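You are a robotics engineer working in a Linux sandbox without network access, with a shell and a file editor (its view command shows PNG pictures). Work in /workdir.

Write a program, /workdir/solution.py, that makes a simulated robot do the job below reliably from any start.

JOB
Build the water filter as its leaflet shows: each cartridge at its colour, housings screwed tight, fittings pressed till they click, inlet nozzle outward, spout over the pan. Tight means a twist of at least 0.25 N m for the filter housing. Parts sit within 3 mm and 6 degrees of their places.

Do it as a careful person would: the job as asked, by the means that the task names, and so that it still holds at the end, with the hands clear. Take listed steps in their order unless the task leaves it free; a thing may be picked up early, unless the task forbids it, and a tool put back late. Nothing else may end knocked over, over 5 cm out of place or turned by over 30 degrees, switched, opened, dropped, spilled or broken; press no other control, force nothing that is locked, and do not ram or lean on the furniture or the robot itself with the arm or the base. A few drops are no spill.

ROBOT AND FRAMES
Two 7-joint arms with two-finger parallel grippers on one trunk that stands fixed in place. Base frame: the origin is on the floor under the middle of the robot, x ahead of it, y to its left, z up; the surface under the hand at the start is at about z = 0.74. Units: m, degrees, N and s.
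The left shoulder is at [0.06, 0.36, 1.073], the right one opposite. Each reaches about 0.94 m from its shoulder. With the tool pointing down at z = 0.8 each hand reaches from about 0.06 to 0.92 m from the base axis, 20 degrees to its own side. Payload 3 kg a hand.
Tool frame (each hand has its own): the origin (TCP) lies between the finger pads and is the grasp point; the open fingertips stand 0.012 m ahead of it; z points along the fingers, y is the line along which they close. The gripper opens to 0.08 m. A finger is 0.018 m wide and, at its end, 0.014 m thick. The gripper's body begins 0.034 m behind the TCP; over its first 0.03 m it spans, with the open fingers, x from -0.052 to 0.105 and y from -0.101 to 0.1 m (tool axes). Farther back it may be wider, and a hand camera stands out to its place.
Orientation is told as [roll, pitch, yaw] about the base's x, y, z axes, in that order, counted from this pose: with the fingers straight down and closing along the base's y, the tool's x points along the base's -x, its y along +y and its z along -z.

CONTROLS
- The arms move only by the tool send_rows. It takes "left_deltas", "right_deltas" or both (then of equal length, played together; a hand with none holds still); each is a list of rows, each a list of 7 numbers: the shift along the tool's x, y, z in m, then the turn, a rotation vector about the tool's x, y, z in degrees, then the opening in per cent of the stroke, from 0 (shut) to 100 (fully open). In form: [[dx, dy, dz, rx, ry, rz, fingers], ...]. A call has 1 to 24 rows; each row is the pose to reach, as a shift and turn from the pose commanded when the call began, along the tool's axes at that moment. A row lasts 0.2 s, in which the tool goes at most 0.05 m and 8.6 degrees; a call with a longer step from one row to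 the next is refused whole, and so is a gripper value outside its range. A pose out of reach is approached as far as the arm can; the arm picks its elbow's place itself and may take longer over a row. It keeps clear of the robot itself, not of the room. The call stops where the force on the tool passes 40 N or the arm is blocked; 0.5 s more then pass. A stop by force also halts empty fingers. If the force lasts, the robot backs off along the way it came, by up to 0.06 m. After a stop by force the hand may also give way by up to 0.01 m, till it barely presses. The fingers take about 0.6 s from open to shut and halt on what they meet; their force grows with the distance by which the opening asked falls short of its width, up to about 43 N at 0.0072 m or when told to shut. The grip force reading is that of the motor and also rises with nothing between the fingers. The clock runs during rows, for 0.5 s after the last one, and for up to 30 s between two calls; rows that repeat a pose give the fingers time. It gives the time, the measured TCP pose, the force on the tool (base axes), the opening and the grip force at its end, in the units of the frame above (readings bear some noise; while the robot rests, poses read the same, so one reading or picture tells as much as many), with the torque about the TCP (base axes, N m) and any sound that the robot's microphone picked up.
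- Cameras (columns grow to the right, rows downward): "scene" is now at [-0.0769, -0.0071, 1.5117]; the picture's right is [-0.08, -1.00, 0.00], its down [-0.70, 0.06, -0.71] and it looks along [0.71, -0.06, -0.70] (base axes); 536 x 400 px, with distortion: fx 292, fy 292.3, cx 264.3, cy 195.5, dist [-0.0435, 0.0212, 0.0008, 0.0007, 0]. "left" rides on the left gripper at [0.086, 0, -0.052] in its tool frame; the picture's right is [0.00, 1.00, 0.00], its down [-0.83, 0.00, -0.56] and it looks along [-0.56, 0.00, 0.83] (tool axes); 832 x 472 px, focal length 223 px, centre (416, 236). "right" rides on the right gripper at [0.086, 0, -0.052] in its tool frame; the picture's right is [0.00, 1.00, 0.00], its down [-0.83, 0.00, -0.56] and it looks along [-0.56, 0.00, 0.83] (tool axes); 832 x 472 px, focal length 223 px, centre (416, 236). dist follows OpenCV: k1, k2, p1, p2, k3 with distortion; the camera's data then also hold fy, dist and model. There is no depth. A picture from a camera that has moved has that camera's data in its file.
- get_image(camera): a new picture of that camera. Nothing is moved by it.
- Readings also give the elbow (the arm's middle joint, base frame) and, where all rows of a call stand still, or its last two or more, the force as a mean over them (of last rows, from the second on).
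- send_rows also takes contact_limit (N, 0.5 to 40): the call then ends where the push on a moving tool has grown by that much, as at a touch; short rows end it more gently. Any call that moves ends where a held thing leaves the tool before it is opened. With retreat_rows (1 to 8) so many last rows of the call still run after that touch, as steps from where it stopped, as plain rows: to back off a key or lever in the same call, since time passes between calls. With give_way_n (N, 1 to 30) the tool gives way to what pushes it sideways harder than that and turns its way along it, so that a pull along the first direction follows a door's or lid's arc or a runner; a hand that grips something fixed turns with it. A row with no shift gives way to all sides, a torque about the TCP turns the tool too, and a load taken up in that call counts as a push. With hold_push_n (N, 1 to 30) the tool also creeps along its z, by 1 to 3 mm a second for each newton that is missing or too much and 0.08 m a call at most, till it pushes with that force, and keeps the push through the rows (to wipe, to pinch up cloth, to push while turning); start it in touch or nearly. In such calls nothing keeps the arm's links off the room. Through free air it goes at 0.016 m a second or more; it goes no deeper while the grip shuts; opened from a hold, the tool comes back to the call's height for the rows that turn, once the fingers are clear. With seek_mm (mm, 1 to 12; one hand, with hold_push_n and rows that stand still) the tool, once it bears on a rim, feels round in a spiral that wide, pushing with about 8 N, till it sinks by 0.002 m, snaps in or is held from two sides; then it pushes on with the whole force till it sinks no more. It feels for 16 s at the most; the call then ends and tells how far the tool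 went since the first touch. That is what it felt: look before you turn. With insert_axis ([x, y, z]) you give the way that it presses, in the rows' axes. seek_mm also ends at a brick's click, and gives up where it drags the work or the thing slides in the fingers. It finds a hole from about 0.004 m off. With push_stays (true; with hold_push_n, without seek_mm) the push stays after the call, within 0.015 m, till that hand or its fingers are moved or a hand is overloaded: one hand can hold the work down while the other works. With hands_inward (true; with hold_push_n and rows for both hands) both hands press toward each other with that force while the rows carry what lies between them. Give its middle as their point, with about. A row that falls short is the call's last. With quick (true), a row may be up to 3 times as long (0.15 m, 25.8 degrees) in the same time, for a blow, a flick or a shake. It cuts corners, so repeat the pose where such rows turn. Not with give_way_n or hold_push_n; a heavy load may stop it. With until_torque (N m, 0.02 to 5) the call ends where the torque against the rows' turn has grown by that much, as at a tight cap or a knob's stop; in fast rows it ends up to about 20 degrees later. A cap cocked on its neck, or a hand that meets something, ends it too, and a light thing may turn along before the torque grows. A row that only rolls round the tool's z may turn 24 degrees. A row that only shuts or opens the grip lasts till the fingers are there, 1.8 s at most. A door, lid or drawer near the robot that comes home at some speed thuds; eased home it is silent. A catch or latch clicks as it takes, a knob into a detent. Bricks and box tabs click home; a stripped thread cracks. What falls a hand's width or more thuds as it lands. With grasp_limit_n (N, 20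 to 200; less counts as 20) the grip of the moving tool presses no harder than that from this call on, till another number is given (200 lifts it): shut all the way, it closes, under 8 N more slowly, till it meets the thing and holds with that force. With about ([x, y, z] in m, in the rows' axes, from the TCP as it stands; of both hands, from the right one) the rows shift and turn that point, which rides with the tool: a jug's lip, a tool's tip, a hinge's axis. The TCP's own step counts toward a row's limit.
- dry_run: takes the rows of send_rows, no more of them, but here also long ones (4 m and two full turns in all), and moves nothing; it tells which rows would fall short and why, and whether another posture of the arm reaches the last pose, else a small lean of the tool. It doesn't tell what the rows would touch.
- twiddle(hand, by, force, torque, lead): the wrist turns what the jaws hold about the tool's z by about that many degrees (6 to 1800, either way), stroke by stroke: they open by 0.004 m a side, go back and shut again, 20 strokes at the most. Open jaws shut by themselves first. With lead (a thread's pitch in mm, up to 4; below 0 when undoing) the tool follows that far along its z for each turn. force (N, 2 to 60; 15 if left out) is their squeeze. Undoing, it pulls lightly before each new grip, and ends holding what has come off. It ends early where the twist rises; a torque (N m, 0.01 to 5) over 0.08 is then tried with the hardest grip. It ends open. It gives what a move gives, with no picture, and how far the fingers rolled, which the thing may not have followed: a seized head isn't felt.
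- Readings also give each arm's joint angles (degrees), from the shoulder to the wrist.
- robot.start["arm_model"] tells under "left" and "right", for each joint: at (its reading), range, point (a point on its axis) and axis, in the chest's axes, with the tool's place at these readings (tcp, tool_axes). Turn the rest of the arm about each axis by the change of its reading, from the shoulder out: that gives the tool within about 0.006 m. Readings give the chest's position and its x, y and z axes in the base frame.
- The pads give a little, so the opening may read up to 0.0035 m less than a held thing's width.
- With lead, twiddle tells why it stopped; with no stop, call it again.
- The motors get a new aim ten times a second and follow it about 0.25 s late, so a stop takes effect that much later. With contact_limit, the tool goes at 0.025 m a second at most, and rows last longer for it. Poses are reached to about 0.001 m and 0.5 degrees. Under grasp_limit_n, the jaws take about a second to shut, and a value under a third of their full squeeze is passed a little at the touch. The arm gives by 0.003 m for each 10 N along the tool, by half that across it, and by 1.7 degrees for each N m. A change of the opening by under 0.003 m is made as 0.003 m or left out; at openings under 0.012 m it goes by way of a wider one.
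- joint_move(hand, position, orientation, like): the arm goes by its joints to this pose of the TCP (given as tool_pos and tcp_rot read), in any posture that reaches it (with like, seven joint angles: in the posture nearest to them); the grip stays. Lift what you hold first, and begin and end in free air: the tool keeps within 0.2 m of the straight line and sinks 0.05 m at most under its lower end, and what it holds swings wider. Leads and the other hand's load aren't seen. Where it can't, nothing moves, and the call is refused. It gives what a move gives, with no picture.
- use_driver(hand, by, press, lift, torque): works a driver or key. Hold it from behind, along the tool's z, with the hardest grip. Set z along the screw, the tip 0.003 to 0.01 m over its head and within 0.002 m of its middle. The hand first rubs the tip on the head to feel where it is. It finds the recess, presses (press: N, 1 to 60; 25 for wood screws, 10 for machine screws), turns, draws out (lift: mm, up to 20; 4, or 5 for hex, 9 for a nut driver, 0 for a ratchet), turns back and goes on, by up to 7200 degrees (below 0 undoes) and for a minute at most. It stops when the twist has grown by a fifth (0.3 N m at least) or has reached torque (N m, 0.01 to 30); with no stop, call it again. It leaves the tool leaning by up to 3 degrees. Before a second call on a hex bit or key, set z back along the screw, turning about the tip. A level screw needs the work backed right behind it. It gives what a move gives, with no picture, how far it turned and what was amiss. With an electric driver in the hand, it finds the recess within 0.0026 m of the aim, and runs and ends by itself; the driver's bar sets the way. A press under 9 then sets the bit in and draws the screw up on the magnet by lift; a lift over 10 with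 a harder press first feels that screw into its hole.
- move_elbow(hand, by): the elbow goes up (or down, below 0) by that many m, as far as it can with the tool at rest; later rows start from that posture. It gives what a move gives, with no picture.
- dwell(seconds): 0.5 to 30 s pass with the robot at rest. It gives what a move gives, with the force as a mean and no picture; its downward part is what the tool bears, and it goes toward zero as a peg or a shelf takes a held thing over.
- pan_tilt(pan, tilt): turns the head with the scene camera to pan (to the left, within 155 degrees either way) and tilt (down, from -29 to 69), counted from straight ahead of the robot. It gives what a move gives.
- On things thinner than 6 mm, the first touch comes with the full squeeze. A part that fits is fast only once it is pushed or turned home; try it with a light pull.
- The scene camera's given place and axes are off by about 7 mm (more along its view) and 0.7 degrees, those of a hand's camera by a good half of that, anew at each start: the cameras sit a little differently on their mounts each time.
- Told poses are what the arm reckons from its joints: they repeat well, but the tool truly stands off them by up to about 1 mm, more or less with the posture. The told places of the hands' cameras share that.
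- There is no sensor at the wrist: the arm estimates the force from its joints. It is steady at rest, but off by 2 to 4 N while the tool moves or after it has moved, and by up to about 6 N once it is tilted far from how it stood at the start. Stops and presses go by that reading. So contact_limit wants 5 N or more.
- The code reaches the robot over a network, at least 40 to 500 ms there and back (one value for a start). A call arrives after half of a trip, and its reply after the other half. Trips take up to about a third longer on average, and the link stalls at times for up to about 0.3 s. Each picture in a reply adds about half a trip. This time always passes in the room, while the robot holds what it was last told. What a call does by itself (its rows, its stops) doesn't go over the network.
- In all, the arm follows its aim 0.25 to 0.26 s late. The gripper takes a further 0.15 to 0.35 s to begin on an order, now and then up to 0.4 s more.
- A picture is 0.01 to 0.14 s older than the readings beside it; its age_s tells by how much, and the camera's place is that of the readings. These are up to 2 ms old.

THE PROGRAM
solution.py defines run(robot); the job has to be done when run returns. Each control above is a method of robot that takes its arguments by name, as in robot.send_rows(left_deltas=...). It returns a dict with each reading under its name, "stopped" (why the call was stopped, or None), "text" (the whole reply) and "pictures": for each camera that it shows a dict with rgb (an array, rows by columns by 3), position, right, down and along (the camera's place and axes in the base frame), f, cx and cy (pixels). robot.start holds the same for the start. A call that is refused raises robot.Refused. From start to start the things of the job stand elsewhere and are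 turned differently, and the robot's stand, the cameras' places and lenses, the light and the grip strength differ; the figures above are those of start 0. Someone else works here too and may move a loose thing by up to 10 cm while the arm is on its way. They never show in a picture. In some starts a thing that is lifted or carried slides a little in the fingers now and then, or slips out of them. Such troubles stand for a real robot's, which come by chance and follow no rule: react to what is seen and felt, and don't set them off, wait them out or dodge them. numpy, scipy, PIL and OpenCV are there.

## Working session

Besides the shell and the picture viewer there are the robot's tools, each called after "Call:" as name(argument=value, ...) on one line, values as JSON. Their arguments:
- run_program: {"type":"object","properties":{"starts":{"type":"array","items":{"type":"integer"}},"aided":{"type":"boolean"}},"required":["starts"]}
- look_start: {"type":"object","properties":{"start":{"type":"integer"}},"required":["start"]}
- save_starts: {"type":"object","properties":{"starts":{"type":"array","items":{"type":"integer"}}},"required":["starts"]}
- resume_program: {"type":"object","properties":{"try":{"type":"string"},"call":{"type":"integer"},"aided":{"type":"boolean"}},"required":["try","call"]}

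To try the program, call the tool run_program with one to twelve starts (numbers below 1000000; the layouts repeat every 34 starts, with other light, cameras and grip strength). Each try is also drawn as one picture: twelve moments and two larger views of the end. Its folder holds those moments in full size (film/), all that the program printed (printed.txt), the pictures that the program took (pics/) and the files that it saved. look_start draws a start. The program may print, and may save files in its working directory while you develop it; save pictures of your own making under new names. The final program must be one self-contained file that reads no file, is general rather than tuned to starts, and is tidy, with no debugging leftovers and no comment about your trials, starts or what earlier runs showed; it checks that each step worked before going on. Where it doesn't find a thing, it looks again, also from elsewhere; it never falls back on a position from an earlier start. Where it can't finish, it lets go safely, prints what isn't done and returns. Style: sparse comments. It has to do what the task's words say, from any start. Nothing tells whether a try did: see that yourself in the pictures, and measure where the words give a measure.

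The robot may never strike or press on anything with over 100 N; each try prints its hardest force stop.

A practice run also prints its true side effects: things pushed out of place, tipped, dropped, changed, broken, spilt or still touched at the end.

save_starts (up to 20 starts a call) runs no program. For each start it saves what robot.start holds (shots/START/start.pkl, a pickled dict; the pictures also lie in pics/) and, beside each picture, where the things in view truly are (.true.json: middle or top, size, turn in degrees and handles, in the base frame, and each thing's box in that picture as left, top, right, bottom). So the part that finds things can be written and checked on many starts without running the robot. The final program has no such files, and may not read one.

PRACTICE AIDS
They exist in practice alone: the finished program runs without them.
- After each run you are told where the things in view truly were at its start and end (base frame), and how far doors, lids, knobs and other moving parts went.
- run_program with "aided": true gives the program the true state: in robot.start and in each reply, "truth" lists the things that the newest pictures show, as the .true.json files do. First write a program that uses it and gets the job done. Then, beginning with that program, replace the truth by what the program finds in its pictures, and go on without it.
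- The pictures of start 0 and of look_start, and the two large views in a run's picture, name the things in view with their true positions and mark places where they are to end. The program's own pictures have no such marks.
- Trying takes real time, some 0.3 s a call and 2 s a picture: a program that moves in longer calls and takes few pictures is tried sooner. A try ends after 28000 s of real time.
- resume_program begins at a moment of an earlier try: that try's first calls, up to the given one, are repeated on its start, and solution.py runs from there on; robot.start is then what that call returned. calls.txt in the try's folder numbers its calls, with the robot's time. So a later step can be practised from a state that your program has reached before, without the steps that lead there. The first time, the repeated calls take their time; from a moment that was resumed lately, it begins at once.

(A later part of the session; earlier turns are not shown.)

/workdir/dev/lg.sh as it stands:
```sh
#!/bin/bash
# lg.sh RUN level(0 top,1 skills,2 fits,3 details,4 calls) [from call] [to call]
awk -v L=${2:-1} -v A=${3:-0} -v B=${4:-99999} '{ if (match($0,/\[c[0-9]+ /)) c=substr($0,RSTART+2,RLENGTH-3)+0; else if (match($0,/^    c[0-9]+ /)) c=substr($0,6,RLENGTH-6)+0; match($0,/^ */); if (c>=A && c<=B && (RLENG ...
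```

```bash
cd /workdir; W=250 dev/lg.sh 032_start31 3 885 954 | grep -v "audit\|register"; grep "twidd" runs/032_start31/log.txt | cut -c1-260; echo; W=200 dev/lg.sh 032_start22 3 427 585 | grep -v "audit"; echo;  W=200 dev/lg.sh 032_start33 3 416 481 | grep -v "audit"
```

```text
== filter housing (40.0 40.0 844.0) [c885 t1722.2 r1982 u343]
DONE filter housing off [-0.6 -0.3  1.2] turn 0.8 [c885 t1722.2 r1982 u343]
== filter housing (40.0 -45.0 844.0) [c885 t1722.2 r1982 u343]
  plan direct filter housing (170.3 400.4 776.5) tilt 90  3.9 l w51+16 lean 17 12.7s
 TAKE direct filter housing 3.9 l w51+16 lean 17 tcp (-2.0 -3.5 16.3) [c885 t1722.2 r1995 u347]
  LOCATE v[145, 146] filter housing (170.3 400.4 776.5) -> (170.0 401.8 776.5) tilt 90 turn 0.6 q 0.74 e 0.64 f 0.81 s 2.3 lead 0.92
  INHAND v147 (-15.7 -0.0 5.8) d [ 0.7 -0.1 -0.4] r [ 0.  -0.1  0. ] #0 q 0.70 e 0.60 f 0.72 s 1.7 lead 1.00
 INSERT filter housing [c905 t1757.0 r2015 u349]
  carried to (40.0 -45.0 851.5) tilt 0 lean 83 [c909 t1768.5 r2025 u351]
  INHAND v148 (-15.0 -0.1 5.4) d [ 0.1 -0.  -0.3] r [ 0.  -0.3  0.1] #0 q 0.63 e 0.53 f 0.64 s 1.7 lead 1.00
  INHAND v149 (-14.9 -0.1 5.1) d [ 0.   0.  -0.1] r [-0.  -0.1 -0. ] #0 q 0.63 e 0.53 f 0.68 s 1.7 lead 1.00
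   lower 5 N -> 10.0 clicks 1 xy [0.3 0.2]
  LOCATE v[150, 151] filter housing (40.3 -44.8 854.0) -> (35.0 -45.7 857.7) tilt 1 turn 1.1 q 0.56 e 0.46 f 0.83 s 2.4 lead 1.00
== filter housing (40.0 -45.0 844.0) [c929 t1801.4 r2054 u355]
 SCREW filter housing [c929 t1801.4 r2054 u355]
    c934 1883.6 r twidd {'by': 1200, 'force': 20, 'torque': 0.45, 'lead': 3} p=(38.9 -45.0 906.1) F=[2.0, 1.0, -1.0] gap=69.6 ! ['fingers rolled: 946.0', 'strokes: 8']
  LOCATE v[152, 153] filter housing (35.0 -45.7 852.6) -> (39.5 -45.5 845.0) tilt 1 turn 1.6 q 0.66 e 0.56 f 0.79 s 2.6 lead 1.00
== filter housing (40.0 -45.0 844.0) [c942 t1893.4 r2121 u357]
 SCREW filter housing [c942 t1893.4 r2121 u357]
    c946 1913.7 r twidd {'by': 1200, 'force': 20, 'torque': 0.45, 'lead': 3} p=(40.1 -45.0 898.3) F=[2.0, 0.0, 0.0] gap=69.6 ! ['fingers rolled: 1.0', 'strokes: 2', 'stopped: the twist at the wrist rose to the torque asked for']
  LOCATE v[154, 155] filter housing (39.5 -45.5 844.8) -> (39.6 -46.0 845.3) tilt 1 turn 0.7 q 0.63 e 0.53 f 0.75 s 3.0 lead 1.00
== filter housing (40.0 -45.0 844.0) [c954 t1923.7 r2142 u359]
DONE filter housing off [-0.4 -1.   1.3] turn 0.6 [c954 t1923.7 r2142 u359]
== spout (45.0 -135.0 860.7) [c954 t1923.7 r2142 u359]
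  plan direct spout (152.3 -186.0 829.9) tilt 2  1.1 r w9+16 lean 2 2.4s
 TAKE direct spout 1.1 r w9+16 lean 2 tcp (0.4 0.0 47.4) [c954 t1923.7 r2144 u360]
    c823 1555.3 l twidd {'by': 1200, 'force': 20, 'torque': 0.45, 'lead': 3} p=(40.3 126.8 900.0) F=[-0.0, 1.0, -1.0] gap=69.0 ! ['fingers rolled: 950.0', 'strokes: 8', 'stopped: the twist at the wrist rose to the torque asked for']
    c876 1712.6 r twidd {'by': 1200, 'force': 20, 'torque': 0.45, 'lead': 3} p=(40.4 39.8 899.8) F=[2.0, 1.0, -0.0] gap=68.6 ! ['fingers rolled: 881.0', 'strokes: 7', 'stopped: the twist at the wrist rose to the torque asked for']
    c934 1883.6 r twidd {'by': 1200, 'force': 20, 'torque': 0.45, 'lead': 3} p=(38.9 -45.0 906.1) F=[2.0, 1.0, -1.0] gap=69.6 ! ['fingers rolled: 946.0', 'strokes: 8']
    c946 1913.7 r twidd {'by': 1200, 'force': 20, 'torque': 0.45, 'lead': 3} p=(40.1 -45.0 898.3) F=[2.0, 0.0, 0.0] gap=69.6 ! ['fingers rolled: 1.0', 'strokes: 2', 'stopped: the twist at the wrist rose to the torque asked for']

== flush stopper (-50.0 -24.0 794.7) [c427 t783.5 r875 u154]
DONE flush stopper off [0. 0. 0.] turn 0.0 [c427 t783.5 r875 u154]
== tap valve (-50.0 -66.0 797.5) [c427 t783.5 r875 u154]
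  plan direct tap valve (195.0 -196.7 749.8) tilt 78  5.1 r w18+16 lean 40 4.0s
 TAKE direct tap valve 5.1 r w18+16 lean 40 tcp (-10.0 -0.5 6.4) [c427 t783.5 r879 u156]
  LOCATE v[61, 62] tap valve (195.0 -196.7 749.8) -> (195.5 -195.8 748.0) tilt 86 turn 7.9 q 0.72 e 0.62 f 0.95 s 1.9 lead 0.31
  INHAND v63 (-3.2 0.0 12.0) d [-0.3  0.  -0.3] r [ 0.1 -0.2 -0.1] #0 q 0.70 e 0.60 f 0.91 s 1.0 lead 1.00
 INSERT tap valve [c448 t814.5 r897 u158]
  carried to (-50.0 -66.0 797.5) tilt 0 lean 45 [c452 t822.9 r903 u158]
  INHAND v64 (-3.5 0.0 11.7) d [-0.6 -0.1 -0.2] r [ 0.  -5.6 -0.1] #15 q 0.80 e 0.70 f 0.74 s 1.0 lead 1.00
   register [ 0.1 -0.3] -0.0 n 598 e 0.71
   lower 6 N -> 10.7 clicks 3 xy [ 0.1 -0.1]
   lower 12 N -> 10.2 clicks 3 xy [0.7 0.3]
   lower 6 N -> 10.2 clicks 3 xy [-0.2 -0.9]
   lower 12 N -> 10.0 clicks 3 xy [-0.1 -0.6]
   lower 6 N -> 10.1 clicks 3 xy [-0.2  0.3]
   lower 12 N -> 10.1 clicks 3 xy [-0.1  0.3]
   lower 6 N -> 10.0 clicks 3 xy [-0.   0.5]
   lower 12 N -> 9.9 clicks 3 xy [0.2 0.5]
   lower 6 N -> 10.1 clicks 3 xy [-0.8 -0.3]
   lower 12 N -> 9.9 clicks 3 xy [-0.8 -0.4]
  INHAND v65 (-4.1 -0.0 11.6) d [-0.5  0.  -0.7] r [-0.   0.2  0. ] #0 q 0.71 e 0.61 f 0.71 s 1.0 lead 1.00
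   register [ 0.1 -0.3] 0.0 n 661 e 0.73
   lower 6 N -> 10.7 clicks 3 xy [-0.2 -0.1]
   lower 12 N -> 10.7 clicks 3 xy [-0.3 -0. ]
   lower 6 N -> 10.3 clicks 3 xy [0.  0.5]
   lower 12 N -> 10.1 clicks 3 xy [0.1 0.6]
   lower 6 N -> 10.4 clicks 3 xy [ 0.2 -0.7]
   lower 12 N -> 10.4 clicks 3 xy [ 0.2 -0.7]
   lower 6 N -> 10.6 clicks 3 xy [-0.  -0.4]
   lower 12 N -> 10.5 clicks 3 xy [ 0.3 -0.3]
   lower 6 N -> 10.5 clicks 3 xy [-0.3  0.2]
   lower 12 N -> 10.5 clicks 3 xy [-0.3  0.1]
   lower 6 N -> 9.9 clicks 3 xy [-0.1  0.2]
   lower 12 N -> 9.0 clicks 3 xy [-0.1  1.3]
   lower 6 N -> 10.7 clicks 3 xy [ 0.3 -0.9]
   lower 12 N -> 10.6 clicks 3 xy [0.3 0.1]
   lower 6 N -> 10.2 clicks 3 xy [-0.3 -0.9]
   lower 12 N -> 10.0 clicks 3 xy [ 0.7 -0.5]
   lower 6 N -> 9.9 clicks 3 xy [-0.8  0.5]
   lower 12 N -> 9.9 clicks 3 xy [-0.8  0.2]
   lower 6 N -> 10.6 clicks 3 xy [-0.1 -0. ]
   lower 12 N -> 10.5 clicks 3 xy [0.3 0.3]
   lower 6 N -> 10.6 clicks 3 xy [ 0.1 -0.6]
   lower 12 N -> 10.5 clicks 3 xy [ 0.  -0.6]
   lower 6 N -> 8.8 clicks 3 xy [0.3 0.7]
   lower 12 N -> 8.6 clicks 3 xy [0.3 1.1]
   lower 20 N -> 4.1 clicks 3 xy [0. 5.]
   lower 20 N -> 4.2 clicks 3 xy [0.  4.9]
   lower 27 N -> 4.2 clicks 3 xy [0.1 5. ]
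   lower 34 N -> 4.5 clicks 3 xy [0.1 4.2]
   register [ 0.3 -0.3] 0.5 n 2354 e 0.70
  LOCATE v[66, 67] tap valve (-50.0 -58.3 802.1) -> (-50.3 -58.6 801.5) tilt 43 turn 42.7 q 0.76 e 0.66 f 0.91 s 2.0 lead 0.17
== tap valve (-50.0 -66.0 797.5) [c538 t970.5 r991 u161]
  plan direct tap valve (-50.3 -58.6 801.5) tilt 43  2.0 r w18+16 lean 15 78.3s
 TAKE direct tap valve 2.0 r w18+16 lean 15 tcp (0.0 0.0 9.7) [c538 t970.5 r1069 u184]
  LOCATE v[68, 69] tap valve (-50.3 -58.6 801.5) -> (-49.8 -58.1 799.6) tilt 40 turn 2.4 q 0.74 e 0.64 f 0.86 s 2.0 lead 0.60
  INHAND v70 (4.6 0.0 8.8) d [-0.7  0.  -0.8] r [ 0.1  0.1 -0. ] #0 q 0.71 e 0.61 f 0.86 s 1.0 lead 1.00
 INSERT tap valve [c556 t1016.4 r1087 u185]
  carried to (-50.0 -66.0 797.5) tilt 0 lean 28 [c559 t1022.0 r1092 u186]
  INHAND v71 (3.9 0.0 8.0) d [-0.3  0.  -0.3] r [ 0.  -0.1 -0. ] #0 q 0.76 e 0.66 f 0.80 s 1.0 lead 1.00
   register [ 0.3 -0.4] -0.3 n 927 e 0.73
   lower 6 N -> 9.6 clicks 3 xy [0.4 0.4]
   lower 12 N -> 4.9 clicks 3 xy [0.3 0.2]
   lower 20 N -> 0.8 clicks 3 xy [0.6 0.9]
   lower 20 N -> 0.8 clicks 3 xy [0.5 0.8]
   lower 27 N -> 0.8 clicks 3 xy [0.5 0.8]
   lower 34 N -> 0.8 clicks 3 xy [0.3 0.7]
   register [ 0.3 -0.6] 0.9 n 2566 e 0.66
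  LOCATE v[72, 73] tap valve (-49.6 -65.2 798.3) -> (-50.5 -66.8 799.0) tilt 5 turn 4.9 q 0.79 e 0.69 f 0.83 s 1.8 lead 0.68
== tap valve (-50.0 -66.0 797.5) [c576 t1062.1 r1122 u187]
 PRESS tap valve [c576 t1062.1 r1122 u187]
   register [ 0.3 -0.2] 0.5 n 1092 e 0.72
   lower 20 N -> -0.1 clicks 4 xy [0.9 1.1]
== tap valve (-50.0 -66.0 797.5) [c585 t1078.9 r1132 u188]
DONE tap valve off [0. 0. 0.] turn 0.0 [c585 t1078.9 r1132 u188]
== inlet elbow (-50.0 150.0 800.0) [c585 t1078.9 r1132 u188]
  plan direct inlet elbow (50.2 -250.1 769.0) tilt 0  0.4 r w27+16 lean 0 24.9s
 TAKE direct inlet elbow 0.4 r w27+16 lean 0 tcp (0.0 0.0 1.5) [c585 t1078.9 r1157 u194]

DONE inlet elbow off [ 0.1 -0.1 -0.1] turn 0.4 [c416 t734.9 r898 u161]
== spout collar (45.0 -135.0 784.0) [c416 t734.9 r898 u161]
  plan direct spout collar (135.1 -330.4 762.5) tilt 0  5.1 r w33+16 lean 15 28.9s
 TAKE direct spout collar 5.1 r w33+16 lean 15 tcp (1.9 0.5 10.3) [c416 t734.9 r927 u171]
  LOCATE v[64, 65] spout collar (135.1 -330.4 762.5) -> (135.5 -330.5 762.5) tilt 0 turn 0.0 q 0.81 e 0.71 f 0.57 s 2.2 lead 0.86
  INHAND v66 (4.8 -0.0 9.4) d [-0.4 -0.1 -1. ] r [-0.  0.  0.] #0 q 0.73 e 0.75 f -0.08 s 1.0 lead 1.00
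 INSERT spout collar [c435 t774.0 r944 u172]
  carried to (45.0 -135.0 784.0) tilt 0 lean 15 [c438 t782.0 r951 u173]
  INHAND v67 (4.3 -0.1 8.4) d [ 0.2  0.1 -0.2] r [-0.  -0.1  0. ] #0 q 0.82 e 0.72 f 0.47 s 1.0 lead 1.00
   register [ 0.3 -0.1] 0.8 n 997 e 0.72
   lower 5 N -> 0.9 clicks 3 xy [0.1 0.4]
   register [ 0.3 -0.2] 0.7 n 1819 e 0.68
  LOCATE v[68, 69] spout collar (45.1 -134.6 784.9) -> (18.3 -126.6 796.8) tilt 13 turn 13.5 q 0.49 e 0.39 f 0.61 s 1.6 lead 0.53
== spout collar (45.0 -135.0 784.0) [c452 t802.0 r965 u175]
  plan direct spout collar (18.3 -126.6 796.8) tilt 13  4.9 l w33+24 lean 13 8.0s
 TAKE direct spout collar 4.9 l w33+24 lean 13 tcp (-2.8 2.8 9.0) [c452 t802.0 r973 u180]
  LOCATE v[70, 71] spout collar (18.3 -126.6 796.8) -> (44.7 -134.5 784.5) tilt 0 turn 13.3 q 0.72 e 0.62 f 0.63 s 1.4 lead 0.75
 STUDY spout collar [c462 t824.1 r982 u181]
  LOCATE v[70, 72, 73, 74] spout collar (44.7 -134.5 784.5) -> (44.8 -134.2 784.5) tilt 0 turn 0.0 q 0.67 e 0.57 f 0.62 s 3.3 lead 0.47
 TROUBLE the spout collar lies otherwise than it seemed
 RECOVER spout collar [c480 t854.0 r1005 u184]
== spout collar (45.0 -135.0 784.0) [c481 t857.2 r1006 u184]
DONE spout collar off [-0.2  0.8  0.5] turn 0.0 [c481 t857.2 r1006 u184]
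== tap knob (-50.0 -66.0 811.5) [c481 t857.2 r1006 u184]
  plan direct tap knob (37.1 -303.4 757.5) tilt 0  0.7 r w30+16 lean 0 21.7s
 TAKE direct tap knob 0.7 r w30+16 lean 0 tcp (0.0 0.0 6.1) [c481 t857.2 r1027 u190]
```

```bash
cd /workdir; for r in runs/03[012]_start*; do n=$(grep -c "TROUBLE the part slipped" $r/log.txt); m=$(grep -c "^ SEARCH" $r/log.txt); [ $n$m != 00 ] && echo "$r slips $n searches $m"; done; W=170 dev/lg.sh 032_start21 2 200 560 | grep -v "audit\|register" | head -120
```

```text
runs/030_start12 slips 0 searches 2
runs/030_start16 slips 1 searches 1
runs/030_start17 slips 0 searches 1
runs/030_start18 slips 2 searches 2
runs/030_start3 slips 0 searches 3
runs/030_start4 slips 0 searches 1
runs/030_start8 slips 0 searches 1
runs/031_start20 slips 0 searches 1
runs/031_start24 slips 1 searches 1
runs/031_start25 slips 0 searches 1
runs/031_start26 slips 0 searches 15
runs/031_start27 slips 0 searches 1
runs/032_start21 slips 6 searches 6
runs/032_start29 slips 1 searches 1
== link tube (-50.0 26.0 797.7) [c203 t370.7 r577 u99]
DONE link tube off [0. 0. 0.] turn 0.0 [c203 t370.7 r577 u99]
== inlet sieve (-50.0 150.0 792.5) [c203 t370.7 r577 u99]
  plan direct inlet sieve (1.7 -432.8 752.2) tilt 90  none 1.9s
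  plan stand inlet sieve (1.7 -432.8 752.2) tilt 90  4.4 r w11+10 lean 37 2.4s
 TAKE stand inlet sieve 8.4 r w11+10 lean 37 tcp (-0.8 8.0 -6.8) [c203 t370.7 r582 u101]
  LOCATE v[34, 35] inlet sieve (1.7 -432.8 752.2) -> (2.3 -433.0 752.8) tilt 97 turn 9.8 q 0.78 e 0.68 f 0.63 s 1.9 lead 0.12
  INHAND v36 (-0.4 -0.0 10.8) d [1.8 0.  2.3] r [-0.  0.  0.] #4 q 0.64 e 0.54 f 0.70 s 0.6 lead 1.00
 SET_DOWN  [c223 t402.5 r599 u102]
    c227 413.1 r joint  p=(-46.8 -172.8 891.0) F=[-1.0, -1.0, 1.0] gap=0.0 dq=32 ! ['heard: thud', 'stopped (right hand): the held thing left the tool']
 trouble in set_down the part slipped out of the fingers
 TROUBLE the part slipped out of the fingers
 RECOVER inlet sieve [c227 t413.1 r605 u103]
== inlet sieve (-50.0 150.0 792.5) [c228 t414.2 r606 u103]
 SEARCH inlet sieve [c228 t414.2 r606 u103]
  FOUND inlet sieve (-38.4 -87.7 785.5) tilt 90 az 177 least 0.58 last q 0.76 e 0.66 f 0.92 s 3.6 lead 1.00
 STUDY inlet sieve [c240 t429.6 r615 u105]
  LOCATE v[40, 41, 42, 43] inlet sieve (-38.4 -87.7 785.5) -> (-38.5 -87.8 785.5) tilt 90 turn 0.4 q 0.80 e 0.70 f 0.94 s 5.4 lead 1.00
  plan direct inlet sieve (-38.5 -87.8 785.5) tilt 90  none 5.2s
  plan stand inlet sieve (-38.5 -87.8 785.5) tilt 90  none 6.7s
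  plan fetch inlet sieve (-38.5 -87.8 785.5) tilt 90  2.1 l w26+16 lean 0 50.7s
 TAKE fetch inlet sieve 10.1 l w26+16 lean 0 tcp (0.0 8.3 0.0) [c257 t455.8 r692 u127]
  LOCATE v[44, 45, 41, 42, 43] inlet sieve (-38.5 -87.8 785.5) -> (-38.5 -87.8 785.5) tilt 90 turn 0.2 q 0.83 e 0.73 f 0.93 s 6.2 lead 1.00
  INHAND v46 (-1.3 0.0 7.9) d [ 0.1 -0.   0.1] r [ 0.1  0.  -0. ] #0 q 0.88 e 0.78 f 0.87 s 1.2 lead 1.00
 SET_DOWN  [c278 t507.4 r709 u128]
  carried to (-160.0 60.0 745.8) tilt 90 lean 0 [c281 t513.2 r712 u129]
  LOCATE v[47, 48] inlet sieve (-159.7 60.0 747.9) -> (-159.6 59.9 745.5) tilt 90 turn 0.2 q 0.79 e 0.69 f 0.97 s 2.3 lead 1.00
== inlet sieve (-50.0 150.0 792.5) [c290 t526.3 r720 u129]
  plan direct inlet sieve (-159.6 59.9 745.5) tilt 90  7.0 l w11+16 lean 0 7.4s
 TAKE direct inlet sieve 7.0 l w11+16 lean 0 tcp (1.0 7.9 11.4) [c290 t526.3 r727 u132]
  LOCATE v[49, 50] inlet sieve (-159.6 59.9 745.5) -> (-159.8 60.3 745.5) tilt 90 turn 0.7 q 0.76 e 0.66 f 0.93 s 2.2 lead 1.00
  INHAND v51 (-11.4 -0.0 8.1) d [-0.2 -0.1 -0.5] r [-0.  -0.5  0.7] #15 q 0.61 e 0.51 f 0.64 s 0.9 lead 1.00
 INSERT inlet sieve [c307 t551.5 r739 u133]
  carried to (-50.0 150.0 792.5) tilt 0 lean 91 [c311 t561.2 r745 u134]
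  INHAND v52 (-11.6 -0.1 7.7) d [-0.1  0.  -0.2] r [ 0.  -0.1  0. ] #0 q 0.66 e 0.56 f 0.79 s 0.9 lead 1.00
  LOCATE v[53, 54] inlet sieve (-49.9 149.8 794.0) -> (-50.0 149.8 792.1) tilt 3 turn 2.9 q 0.75 e 0.65 f 0.90 s 1.4 lead 1.00
== inlet sieve (-50.0 150.0 792.5) [c328 t587.4 r760 u136]
DONE inlet sieve off [ 0.  -0.2 -0.4] turn 2.8 [c328 t587.4 r760 u136]
== flush stopper (-50.0 -24.0 794.7) [c328 t587.4 r760 u136]
  plan direct flush stopper (207.9 177.3 747.7) tilt 90  none 1.0s
  plan stand flush stopper (207.9 177.3 747.7) tilt 90  none 0.9s
  plan fetch flush stopper (207.9 177.3 747.7) tilt 90  none 3.2s
 MAKE_ROOM  [c328 t587.4 r765 u138]
  plan direct flush stopper (207.9 177.3 747.7) tilt 90 w/o none 0.6s
  plan stand flush stopper (207.9 177.3 747.7) tilt 90 w/o none 0.7s
  plan fetch flush stopper (207.9 177.3 747.7) tilt 90 w/o 2.0 l w25+16 lean 4 8.2s
  plan direct flush stopper (207.9 177.3 747.7) tilt 90 w/o none 0.6s
  plan stand flush stopper (207.9 177.3 747.7) tilt 90 w/o none 0.7s
  plan fetch flush stopper (207.9 177.3 747.7) tilt 90 w/o 3.4 l w25+16 lean 3 5.8s
  plan stand filter housing (136.8 189.0 809.5) tilt 0  1.2 l w51+16 lean 0 20.5s
 TAKE stand filter housing 5.2 l w51+16 lean 0 tcp (0.0 0.0 35.4) [c328 t587.4 r803 u152]
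  LOCATE v[55, 56] filter housing (136.8 189.0 809.5) -> (137.7 189.2 809.5) tilt 0 turn 0.0 q 0.65 e 0.55 f 0.74 s 2.8 lead 1.00
  INHAND v57 (0.3 0.0 35.1) d [ 0.   0.1 -0.8] r [-0.1  0.1  0. ] #0 q 0.69 e 0.63 f 0.24 s 1.5 lead 1.00
 SET_DOWN  [c347 t630.8 r822 u155]
  carried to (-160.0 300.0 800.8) tilt 0 lean 0 [c350 t639.1 r829 u156]
  LOCATE v[58, 59] filter housing (-159.9 300.3 801.3) -> (-159.9 300.2 800.5) tilt 0 turn 0.2 q 0.73 e 0.63 f 0.84 s 3.4 lead 1.00
== flush stopper (-50.0 -24.0 794.7) [c360 t654.4 r838 u157]
  plan direct flush stopper (207.9 177.3 747.7) tilt 90  none 0.8s
  plan stand flush stopper (207.9 177.3 747.7) tilt 90  none 1.3s
  plan fetch flush stopper (207.9 177.3 747.7) tilt 90  3.6 l w25+16 lean 3 9.0s
 TAKE fetch flush stopper 11.6 l w25+16 lean 3 tcp (5.9 3.2 0.4) [c360 t654.4 r849 u161]
  LOCATE v[60, 61] flush stopper (207.9 177.3 747.7) -> (209.6 177.7 747.7) tilt 90 turn 0.8 q 0.62 e 0.52 f 0.86 s 2.1 lead 0.64
  INHAND v62 (-1.5 0.0 6.3) d [ 0.  -0.1 -0. ] r [-0.5 -0.   0.1] #16 q 0.48 e 0.38 f 0.49 s 1.1 lead 1.00
 SET_DOWN  [c379 t684.3 r862 u162]
  carried to (-160.0 0.0 748.0) tilt 90 lean 3 [c383 t693.2 r867 u163]
  LOCATE v[63, 64] flush stopper (-160.1 -0.0 747.3) -> (-157.3 -1.8 748.5) tilt 70 turn 20.3 q 0.49 e 0.42 f 0.25 s 2.1 lead 0.38
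== flush stopper (-50.0 -24.0 794.7) [c392 t706.8 r878 u164]
  plan direct flush stopper (-157.3 -1.8 748.5) tilt 70  2.3 l w16+16 lean 17 13.6s
 TAKE direct flush stopper 2.3 l w16+16 lean 17 tcp (3.3 2.2 11.7) [c392 t706.8 r892 u168]
  LOCATE v[65, 66] flush stopper (-157.3 -1.8 748.5) -> (-157.9 -1.9 748.7) tilt 65 turn 5.5 q 0.62 e 0.52 f 0.54 s 1.8 lead 0.24
  INHAND v67 (-4.3 0.0 13.8) d [-0.1  0.1 -0.1] r [ 0. -0.  0.] #0 q 0.53 e 0.52 f 0.05 s 0.8 lead 1.00
 INSERT flush stopper [c409 t735.2 r906 u169]
  carried to (-50.0 -24.0 794.7) tilt 0 lean 48 [c412 t741.9 r910 u170]
  INHAND v68 (-4.4 0.1 13.7) d [-0.5 -0.1 -0.8] r [-0.  -0.1 -0. ] #1 q 0.68 e 0.62 f 0.24 s 0.8 lead 1.00
    c416 746.4 l send_  p=(-53.0 -30.2 822.9) F=[1.0, -2.0, 3.0] gap=0.0 ! ['stopped in row 1 (left hand): the held thing left the tool']
 TROUBLE the part slipped out of the fingers
 RECOVER flush stopper [c416 t746.4 r914 u170]
== flush stopper (-50.0 -24.0 794.7) [c417 t748.4 r915 u170]
 SEARCH flush stopper [c417 t748.4 r915 u170]
  FOUND flush stopper (-47.4 -43.7 789.6) tilt 79 az -152 least 0.52 last q 0.55 e 0.46 f 0.34 s 3.4 lead 0.10
 STUDY flush stopper [c429 t766.4 r947 u180]
  LOCATE v[72, 73, 74, 75] flush stopper (-47.4 -43.7 789.6) -> (-47.5 -44.0 787.8) tilt 90 turn 11.5 q 0.60 e 0.50 f 0.74 s 4.8 lead 0.45
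  plan direct flush stopper (-47.5 -44.0 787.8) tilt 90  none 5.2s
  plan stand flush stopper (-47.5 -44.0 787.8) tilt 90  none 7.0s
  plan fetch flush stopper (-47.5 -44.0 787.8) tilt 90  1.1 l w25+16 lean 4 54.4s
 TAKE fetch flush stopper 9.1 l w25+16 lean 4 tcp (0.0 -8.3 -0.0) [c444 t795.7 r1029 u202]
  LOCATE v[76, 77, 73, 74, 75] flush stopper (-47.5 -44.0 787.8) -> (-47.5 -44.1 787.8) tilt 90 turn 0.2 q 0.62 e 0.52 f 0.67 s 5.8 lead 0.72
  INHAND v78 (-3.2 -0.0 7.3) d [-0.1  0.1  0. ] r [ 0.  0. -0.] #0 q 0.95 e 0.85 f 0.77 s 1.1 lead 1.00
 SET_DOWN  [c463 t840.4 r1050 u204]
  carried to (-160.0 -60.0 748.1) tilt 90 lean 4 [c465 t844.4 r1053 u204]
  LOCATE v[79, 80] flush stopper (-159.9 -60.0 748.8) -> (-160.4 -59.8 747.8) tilt 90 turn 0.6 q 0.78 e 0.68 f 0.55 s 2.3 lead 1.00
== flush stopper (-50.0 -24.0 794.7) [c474 t857.9 r1062 u205]
  plan direct flush stopper (-160.4 -59.8 747.8) tilt 90  4.9 l w16+16 lean 15 8.3s
 TAKE direct flush stopper 4.9 l w16+16 lean 15 tcp (-2.5 -7.6 9.9) [c474 t857.9 r1071 u207]
  LOCATE v[81, 82] flush stopper (-160.4 -59.8 747.8) -> (-158.8 -59.9 747.7) tilt 90 turn 1.8 q 0.72 e 0.62 f 0.79 s 2.0 lead 0.67
  INHAND v83 (-7.8 0.0 10.4) d [-0.5  0.1 -0.5] r [-0.   2.4 -0.2] #15 q 0.78 e 0.68 f 0.50 s 0.9 lead 1.00
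 INSERT flush stopper [c492 t885.3 r1084 u209]
    c495 892.2 l joint  p=(-139.4 -16.6 814.4) F=[-0.0, -0.0, -1.0] gap=0.0 dq=30 ! ['stopped (left hand): the held thing left the tool']
 TROUBLE the part slipped out of the fingers
 RECOVER flush stopper [c495 t892.2 r1088 u209]
== flush stopper (-50.0 -24.0 794.7) [c496 t894.2 r1089 u209]
 SEARCH flush stopper [c496 t894.2 r1089 u209]
  FOUND flush stopper (-139.3 69.2 752.4) tilt 180 az -172 least 0.58 last q 0.80 e 0.70 f 0.65 s 3.3 lead 0.43
 STUDY flush stopper [c505 t906.8 r1101 u212]
  LOCATE v[87, 88, 89, 90] flush stopper (-139.3 69.2 752.4) -> (-139.1 68.6 752.4) tilt 180 turn 0.0 q 0.71 e 0.61 f 0.62 s 4.9 lead 0.56
  plan direct flush stopper (-139.1 68.6 752.4) tilt 180  none 30.2s
  plan stand flush stopper (-139.1 68.6 752.4) tilt 180  none 23.3s
  plan fetch flush stopper (-139.1 68.6 752.4) tilt 180  none 19.3s
 MAKE_ROOM  [c519 t927.7 r1194 u235]
  plan direct flush stopper (-139.1 68.6 752.4) tilt 180 w/o none 25.9s
  plan stand flush stopper (-139.1 68.6 752.4) tilt 180 w/o none 24.6s
  plan fetch flush stopper (-139.1 68.6 752.4) tilt 180 w/o none 17.2s
 STUDY flush stopper [c519 t927.7 r1261 u254]
  LOCATE v[91, 92, 93, 94] flush stopper (-139.1 68.6 752.4) -> (-139.0 68.8 752.4) tilt 180 turn 0.0 q 0.71 e 0.61 f 0.80 s 4.4 lead 0.74
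 TROUBLE the flush stopper can't be got at
 RECOVER flush stopper [c533 t977.4 r1287 u257]
== flush stopper (-50.0 -24.0 794.7) [c534 t981.0 r1288 u257]
  plan direct flush stopper (-139.0 68.8 752.4) tilt 180  none 17.1s
  plan stand flush stopper (-139.0 68.8 752.4) tilt 180  none 18.8s
  plan fetch flush stopper (-139.0 68.8 752.4) tilt 180  none 13.4s
```

```bash
cd /workdir; W=170 dev/lg.sh 032_start21 2 690 1305 | grep -v "audit\|register\|plan .* none\|^ RECOVER\|^ STUDY\|MAKE_ROOM" | awk '!/LOCATE.*flush stopper \(-13/ && !/can.t be got/ && !/^== flush/' | head -80; sed -n 60,169p src/b_models.py
```

```text
== tap valve (-50.0 -66.0 797.5) [c701 t1414.7 r2239 u578]
  plan fetch tap valve (218.7 128.2 748.8) tilt 90  1.7 l w32+16 lean 5 2.9s
 TAKE fetch tap valve 9.7 l w32+16 lean 5 tcp (-4.0 4.1 0.0) [c701 t1414.7 r2242 u581]
  LOCATE v[137, 138] tap valve (218.7 128.2 748.8) -> (220.9 127.8 748.8) tilt 90 turn 1.1 q 0.72 e 0.62 f 0.94 s 1.9 lead 0.59
 TROUBLE the part slipped out of the fingers
    c720 1445.0 l send_  p=(220.1 128.1 799.2) F=[1.0, -1.0, -1.0] gap=0.0 ! ['stopped in row 1 (left hand): the held thing left the tool']
== tap valve (-50.0 -66.0 797.5) [c722 t1451.6 r2255 u582]
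 SEARCH tap valve [c722 t1451.6 r2255 u582]
  FOUND tap valve (206.5 154.8 748.8) tilt 90 az 35 least 0.58 last q 0.70 e 0.60 f 0.87 s 3.0 lead 0.12
  LOCATE v[142, 143, 144, 145] tap valve (206.5 154.8 748.8) -> (205.8 154.9 748.8) tilt 90 turn 1.2 q 0.68 e 0.58 f 0.90 s 4.6 lead 0.39
  plan fetch tap valve (205.8 154.9 748.8) tilt 90  2.6 l w18+16 lean 15 2.4s
 TAKE fetch tap valve 10.6 l w18+16 lean 15 tcp (-7.7 2.1 1.6) [c747 t1486.8 r2280 u590]
  LOCATE v[146, 147, 143, 144, 145] tap valve (205.8 154.9 748.8) -> (205.6 154.8 748.8) tilt 90 turn 0.1 q 0.67 e 0.57 f 0.91 s 5.7 lead 0.68
  INHAND v148 (-3.4 -0.0 7.6) d [-0.4 -0.  -0.3] r [-0.   0.3  0.1] #0 q 0.81 e 0.71 f 0.86 s 1.0 lead 1.00
 SET_DOWN  [c765 t1516.5 r2296 u592]
    c768 1524.2 l joint  p=(-18.8 18.8 863.5) F=[-0.0, 0.0, -0.0] gap=0.0 dq=1 ! ['stopped (left hand): the held thing left the tool']
 trouble in set_down the part slipped out of the fingers
 TROUBLE the part slipped out of the fingers
== tap valve (-50.0 -66.0 797.5) [c769 t1525.8 r2302 u593]
 SEARCH tap valve [c769 t1525.8 r2302 u593]
  FOUND tap valve (0.5 -29.9 789.1) tilt 90 az -40 least 0.58 last q 0.70 e 0.60 f 0.81 s 3.4 lead 0.29
  LOCATE v[152, 153, 154, 155] tap valve (0.5 -29.9 789.1) -> (0.9 -29.7 789.1) tilt 90 turn 1.0 q 0.69 e 0.59 f 0.82 s 5.0 lead 0.33
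  plan direct tap valve (0.9 -29.7 789.1) tilt 90  5.0 r w18+16 lean 7 3.8s
 TAKE direct tap valve 5.0 r w18+16 lean 7 tcp (-2.8 -5.3 6.4) [c793 t1560.0 r2325 u601]
  LOCATE v[156, 157, 153, 154, 155] tap valve (0.9 -29.7 789.1) -> (0.8 -29.9 789.1) tilt 90 turn 0.1 q 0.73 e 0.63 f 0.84 s 5.8 lead 0.72
  INHAND v158 (-5.9 -0.0 6.4) d [-0.2  0.  -0.3] r [0.  0.3 0. ] #0 q 0.78 e 0.68 f 0.78 s 0.8 lead 1.00
 INSERT tap valve [c814 t1596.5 r2340 u603]
  carried to (-50.0 -66.0 797.5) tilt 0 lean 82 [c818 t1604.8 r2344 u604]
  INHAND v159 (-6.1 0.0 6.1) d [ 0.  -0.   0.1] r [0.  0.1 0. ] #0 q 0.79 e 0.69 f 0.83 s 0.8 lead 1.00
  LOCATE v[160, 161] tap valve (-48.4 -65.9 795.2) -> (-48.3 -65.9 801.2) tilt 5 turn 6.5 q 0.82 e 0.72 f 0.88 s 1.8 lead 0.77
== tap valve (-50.0 -66.0 797.5) [c839 t1648.9 r2371 u606]
 PRESS tap valve [c839 t1648.9 r2371 u606]
== tap valve (-50.0 -66.0 797.5) [c850 t1670.6 r2380 u606]
DONE tap valve off [0. 0. 0.] turn 0.0 [c850 t1670.6 r2380 u606]
== inlet elbow (-50.0 150.0 800.0) [c850 t1670.6 r2380 u606]
  plan fetch inlet elbow (140.9 -414.6 762.6) tilt 90  1.6 r w40+16 lean 23 3.8s
 TAKE fetch inlet elbow 9.6 r w40+16 lean 23 tcp (4.0 3.1 0.0) [c850 t1670.6 r2385 u611]
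  LOCATE v[163, 164] inlet elbow (140.9 -414.6 762.6) -> (141.0 -412.9 762.6) tilt 90 turn 0.4 q 0.88 e 0.78 f 0.96 s 2.2 lead 0.65
  INHAND v165 (1.9 -0.0 4.6) d [ 0.1 -0.  -0.3] r [-0.1 -0.2 -0. ] #0 q 0.93 e 0.83 f 0.93 s 1.2 lead 1.00
 SET_DOWN  [c868 t1701.2 r2399 u613]
  carried to (-160.0 -120.0 753.9) tilt 90 lean 24 [c871 t1709.0 r2404 u614]
  LOCATE v[166, 167] inlet elbow (-159.9 -119.7 753.9) -> (-159.3 -119.9 753.6) tilt 90 turn 0.3 q 0.82 e 0.72 f 0.97 s 1.9 lead 0.79
== inlet elbow (-50.0 150.0 800.0) [c881 t1724.5 r2412 u615]
  plan stand inlet elbow (-159.3 -119.9 753.6) tilt 90  5.5 l w27+24 lean 52 5.4s
 TAKE stand inlet elbow 9.5 l w27+24 lean 52 tcp (7.7 -2.2 1.5) [c881 t1724.5 r2421 u624]
  LOCATE v[168, 169] inlet elbow (-159.3 -119.9 753.6) -> (-159.8 -120.0 753.6) tilt 90 turn 0.0 q 0.91 e 0.81 f 0.98 s 2.5 lead 0.87
  INHAND v170 (-6.0 0.0 6.1) d [-0.3  0.1 -0.2] r [ 0.1 -0.  -0. ] #0 q 0.94 e 0.84 f 0.93 s 1.1 lead 1.00
 SET_DOWN  [c900 t1762.1 r2435 u626]
  carried to (-230.0 60.0 760.3) tilt 0 lean 38 [c903 t1769.6 r2439 u626]
  LOCATE v[171, 172] inlet elbow (-229.8 60.4 761.0) -> (-232.7 60.5 760.0) tilt 0 turn 8.7 q 0.79 e 0.69 f 0.56 s 2.3 lead 0.58
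== inlet elbow (-50.0 150.0 800.0) [c914 t1787.5 r2448 u628]
  plan direct inlet elbow (-232.7 60.5 760.0) tilt 0  0.5 l w27+16 lean 0 5.6s
 TAKE direct inlet elbow 0.5 l w27+16 lean 0 tcp (0.0 0.0 1.5) [c914 t1787.5 r2453 u633]
  LOCATE v[173, 174] inlet elbow (-232.7 60.5 760.0) -> (-231.8 60.4 760.0) tilt 0 turn 0.1 q 0.75 e 0.65 f 0.81 s 1.3 lead 0.73
  INHAND v175 (-0.1 -0.0 1.6) d [-0.3  0.1 -0.4] r [ 0.   0.2 -0. ] #0 q 0.70 e 0.60 f 0.63 s 1.0 lead 1.00
 INSERT inlet elbow [c932 t1819.4 r2467 u635]
  carried to (-50.0 150.0 800.0) tilt 0 lean 0 [c935 t1826.1 r2471 u636]
  INHAND v176 (-0.4 0.1 1.2) d [-0.3  0.   0.1] r [ 0.1 -0.1  0.1] #0 q 0.71 e 0.61 f 0.63 s 0.9 lead 1.00
== inlet elbow (-50.0 150.0 800.0) [c943 t1841.0 r2480 u636]
  BEARING v178 inlet elbow -1.6 (-50.0 149.9 799.7) tilt 0.1 q 0.66 e 0.56 f 0.91 s 1.7 lead 1.00
DONE inlet elbow off [-0.  -0.1 -0.3] turn 1.6 [c949 t1847.4 r2485 u638]
 RECONSIDER flush stopper [c994 t2003.1 r2651 u761]
  FOUND mineral cartridge (66.0 372.2 796.5) tilt 0 az -96 least 0.55 last q 0.76 e 0.66 f 0.91 s 8.1 lead 1.00
  FOUND filter housing (168.3 393.6 774.5) tilt 90 az -62 least 0.55 last q 0.78 e 0.68 f 0.81 s 3.4 lead 0.50
  FOUND filter housing (136.9 277.4 809.5) tilt 0 az -19 least 0.55 last q 0.78 e 0.68 f 0.81 s 3.4 lead 0.50
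  FOUND filter housing (-160.5 300.5 800.5) tilt 0 az -38 least 0.55 last q 0.78 e 0.68 f 0.81 s 3.4 lead 0.50
  FOUND carbon cartridge (64.7 221.3 796.5) tilt 0 az -166 least 0.55 last q 0.73 e 0.63 f 0.90 s 12.4 lead 1.00
  FOUND sediment cartridge (60.9 282.9 796.5) tilt 180 az 75 least 0.55 last q 0.68 e 0.58 f 0.82 s 9.8 lead 1.00
  FOUND spout (152.5 -185.5 829.9) tilt 2 az -163 least 0.55 last q 0.58 e 0.54 f 0.18 s 5.7 lead 0.31
  FOUND sealing ring (-45.1 340.5 760.0) tilt 0 az 100 least 0.6 last q 0.70 e 0.64 f 0.24 s 8.7 lead 1.00
  FOUND sealing ring (-45.0 250.2 760.0) tilt 0 az 21 least 0.6 last q 0.70 e 0.64 f 0.24 s 8.7 lead 1.00
  FOUND sealing ring (50.5 -365.4 760.0) tilt 0 az -102 least 0.6 last q 0.70 e 0.64 f 0.24 s 8.7 lead 1.00
  FOUND spout collar (135.7 -330.1 762.5) tilt 0 az 4 least 0.6 last q 0.84 e 0.74 f 0.54 s 9.9 lead 0.52
  FOUND drip pan (-54.5 -240.2 758.0) tilt 0 az 141 least 0.6 last q 0.76 e 0.66 f 0.68 s 7.6 lead 0.28
  FOUND tap knob (34.3 -273.3 757.5) tilt 0 az -139 least 0.6 last q 0.73 e 0.63 f 0.81 s 8.9 lead 0.13
  FOUND drip grid (-74.5 -345.8 761.3) tilt 0 az 117 least 0.6 last q 0.81 e 0.71 f 0.71 s 7.0 lead 0.29
  FOUND flush stopper (-139.1 69.2 752.4) tilt 180 az 16 least 0.6 last q 0.71 e 0.66 f 0.23 s 9.0 lead 0.36
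  plan fetch flush stopper (-139.0 69.0 752.4) tilt 180  5.2 l w16+16 lean 45 7.3s
 TAKE fetch flush stopper 13.2 l w16+16 lean 45 tcp (1.5 -1.3 -4.5) [c1119 t2280.4 r2954 u974]
  INHAND v223 (-1.6 -0.0 4.9) d [-0.2  0.  -0.2] r [ 0.  -0.1  0. ] #0 q 0.94 e 0.84 f 0.77 s 0.7 lead 1.00
    return np.c_[np.sqrt(1 - z * z) * np.cos(a), np.sqrt(1 - z * z) * np.sin(a), z]


DIRECTIONS = sphere_points(160)


class Kind:
    """What a part looks like and how it can be held. It is written upright on z = 0 and kept about its middle.

    turns is how many places round z look alike (0: all); with ends, it is the same upside down; one of flats is up when it lies.
    A grip is two ends of the line that the pads press on, the width there, and the closing axis (None: any across z).
    tips are grips that only do for carrying it somewhere, look is its shape to the eye where the solids are too rough for that.
    key is the colour that gives it away, upright how much likelier it stands than not, homes the stands made for it.
    """

    def __init__(self, name, solids, grips=(), key='', turns=0, ends=False, flats=(X, -X), upright=0.0, homes=(), tips=(), look=()):
        self.name, self.key, self.turns, self.ends, self.flats, self.upright = name, key, turns, ends, unit(np.array(flats)), upright
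        heights = np.vstack([s.outline(X, 1)[0] for s in solids])[:, 2]
        self.middle = (heights.min() + heights.max()) / 2
        self.solids = moved(shift(0, 0, -self.middle), solids)
        self.grips, self.tips = ([(np.array(line) / 1e3 - Z * self.middle, width / 1e3, axis) for line, width, axis in g] for g in (grips, tips))
        self.homes = [self.standing(*home) for home in homes]
        self.seen = moved(shift(0, 0, -self.middle), look) or [s for s in self.solids if s.colour != 'clear']
        step = np.sqrt(sum(norm(s.patches(0.01)[1]).sum() for s in self.seen) / 300)
        pieces = [(*s.patches(step), s.colour) for s in self.seen]
        points, areas = np.vstack([p for p, _, _ in pieces]), np.vstack([a for _, a, _ in pieces])
        outer = distance(self.seen, points + unit(areas) * 3e-4) > 0
        self.points, self.areas = points[outer].astype(np.float32), areas[outer].astype(np.float32)
        self.colours = np.concatenate([[c] * len(p) for p, _, c in pieces])[outer]
        lifted = self.points + unit(self.areas) * 3e-4
        self.open_to = np.isinf(cast(self.seen, lifted, DIRECTIONS[:, None]))
        self.cloud = Cloud(self.solids, max(0.003, step))
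        self.radius = norm(self.cloud.points).max()

    def standing(self, x, y, z, yaw=0):
        return shift(x / 1e3, y / 1e3, z / 1e3 + self.middle) @ turn(Z, yaw)

    def levelled(self, pose):
        """The nearest pose in which the part could stand or lie on a level top."""
        up = pose[2, :3]
        sides = self.flats if self.turns else [unit(up * (1, 1, 0))]
        return pose @ swing(max([Z, -Z, *sides], key=lambda side: side @ up), up)

    def alike(self, pose):
        """Poses in which the part looks the same."""
        poses = pose @ turn(Z, np.arange(0, 360, 360 / (self.turns or 12)))
        return np.vstack([poses, poses @ turn(X, 180)]) if self.ends else poses

    def nearest(self, pose, other):
        """The pose that looks like the first and is turned least from the other."""
        pose = min(self.alike(pose), key=lambda T: norm(rotvec(T @ inverse(other))))
        return pose if self.turns else frame((swing(other[:3, 2], pose[:3, 2]) @ other)[:3, :3], place(pose))


def girth(z0, z1, width, axis=None):
    return ((0, 0, z0), (0, 0, z1)), width, axis


def endwise(height, y=0):
    return ((0, y - 2.5, height / 2), (0, y + 2.5, height / 2)), height, Z


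def wall(way, slant):
    middle, along = way * 24.2 + Z * 2, unit(Z + way * slant) * 2
    return (middle - along, middle + along), 6.5, unit(way - Z * slant)


def cartridge(name, body, caps):
    return Kind(name + ' cartridge', [post(0, 4, 32.6, caps, 14.5), post(4, 91, 32, body, 14.5), post(91, 95, 32.6, caps, 14.5)],
                [girth(4, 91, 32)], body, ends=True)


ARCH = [(0, 0, 39.5), (0, 0, 122.5), (-3.5, 0, 135.5), (-13, 0, 146.5), (-26, 0, 151.2), (-62, 0, 152.5), (-74, 0, 149.5),
        (-83, 0, 140), (-85.8, 0, 128.5), (-85.9, 0, 111.5)]
SPOUT = Kind('spout', [post(0, 0.8, 6, 'metal'), post(0.8, 16.5, 7.9, 'metal'), post(16.5, 39.5, 18.1, 'metal'),
                       *[rod(a, b, 9, 'metal') for a, b in zip(ARCH, ARCH[1:])]],
             [girth(42.5, 122.5, 9, Y), girth(42.5, 122.5, 9, X), (((0, 0, 117.5), (-4, 0, 137.5)), 9, Y)],
             'metal', turns=1, flats=[(0.02, side, -0.04) for side in (1, -1)], homes=[(154.7, -184.8, 751.5, 13)])
LINK = Kind('link tube', [*[post(*sizes, 'white', at=(0, y)) for y in (-18, 18) for sizes in ((0, 9, 8), (9, 29, 15.2), (29, 30.8, 11))],
                          rod((0, -18, 22.8), (0, 18, 22.8), 10.2, 'blue')],
            [girth(9, 29, 51.2, Y), (((0, -9, 22.8), (0, 9, 22.8)), 10.2, X), *[(((0, y, 9), (0, y, 29)), 15.2, X) for y in (-18, 18)]],
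            'blue', turns=2, tips=[endwise(30.8, -18), endwise(30.8, 18), (((0, -9, 22.8), (0, 9, 22.8)), 10.2, Z),
                                   *[(((0, y, 9), (0, y, 17)), 15.2, Y) for y in (-18, 18)]])
SIEVE = Kind('inlet sieve', [post(0, 26, 11, 'red')], [girth(0, 26, 11)], 'red', ends=True, tips=[endwise(26)])
VALVE = Kind('tap valve', [post(0, 10.3, 12, 'brass'), post(10.3, 21.7, 17.6, 'brass'), post(21.7, 32, 7.5, 'brass')],
             [girth(10.3, 21.7, 17.6)], 'brass', tips=[endwise(32)])
STOPPER = Kind('flush stopper', [post(0, 9, 8, 'black'), post(9, 24.7, 15.6, 'black')], [girth(9, 24.7, 15.6)], 'black',
               tips=[endwise(24.7)])
ELBOW = Kind('inlet elbow', [post(0, 28, 27, 'white', 20), post(28, 37.5, 27, 'white'), post(37.5, 40, 22.5, 'white'),
                             rod((0, 10, 32), (0, 27, 32), 13, 'white'), rod((0, 27, 32), (0, 30.7, 32), 11, 'red')],
             [girth(0, 37.5, 27), (((0, 8.6, 27), (0, 8.6, 37)), 44.2, Y)], 'white', turns=1,
             flats=[(side, -0.28, 0) for side in (1, -1)], upright=0.1, tips=[endwise(40)])
COLLAR = Kind('spout collar', [post(0, 5.5, 33, 'metal', 19.6), post(5.5, 9, 28, 'metal', 19.6)], [girth(0, 5.5, 33)],
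              'metal', upright=0.15, homes=[(135, -330, 758)])
PAN = Kind('drip pan', [block((-27.4, 27.4), (-25.3, 25.3), (0, 2.5), 'black'), *tray(29.7, 27.6, 2.3, (0, 18), 'black')],
           [girth(0, 18, 56, Y), girth(0, 18, 60, X)], 'black', turns=2, upright=0.15)
KNOB = Kind('tap knob', [post(0, 11, 29.5, 'blue', 8), post(11, 15, 29.5, 'blue'), post(15, 17, 26.5, 'blue')],
            [girth(0, 15, 29.5)], 'blue', upright=0.15)
HOOP = circle(1, 1, 20) * 25.7 + Z * 2
RING = Kind('sealing ring', [post(0, 4, 54.4, 'black', 45.2)], [wall(way, slant) for way in circle(1, 1, 24) for slant in (0, 0.33, -0.33)],
            'black', ends=True, homes=[(x, y, 758) for x, y in RING_STANDS],
            look=[rod(a, b, 5, 'black') for a, b in zip(HOOP, np.roll(HOOP, 1, 0))])
GRID = Kind('drip grid', [*[block((x - 2, x + 2), (-24, 24), (10, 12.5), 'metal') for x in range(-24, 25, 8)],
                          *[block((-26, 26), (s * 20, s * 23.5), (0, 10), 'metal') for s in (-1, 1)],
                          block((-10, 10), (-1.25, 1.25), (12.5, 24.5), 'metal')],
            [girth(12.5, 24.5, 2.5, Y), girth(0, 12.5, 48, Y)], 'metal', turns=2, upright=0.1)
CARTRIDGES = [cartridge('sediment', 'white', 'blue'), cartridge('carbon', 'black', 'white'), cartridge('mineral', 'orange', 'white')]
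HOUSING = Kind('filter housing', [post(0, 14, 55.3, 'blue', 46), post(14, 104.4, 51, 'clear', 46),
                                  post(104.4, 118, 55.3, 'blue'), post(118, 121, 51, 'blue')],
               [girth(104.4, 118, 55.3), girth(22, 103, 51)], 'blue')
```

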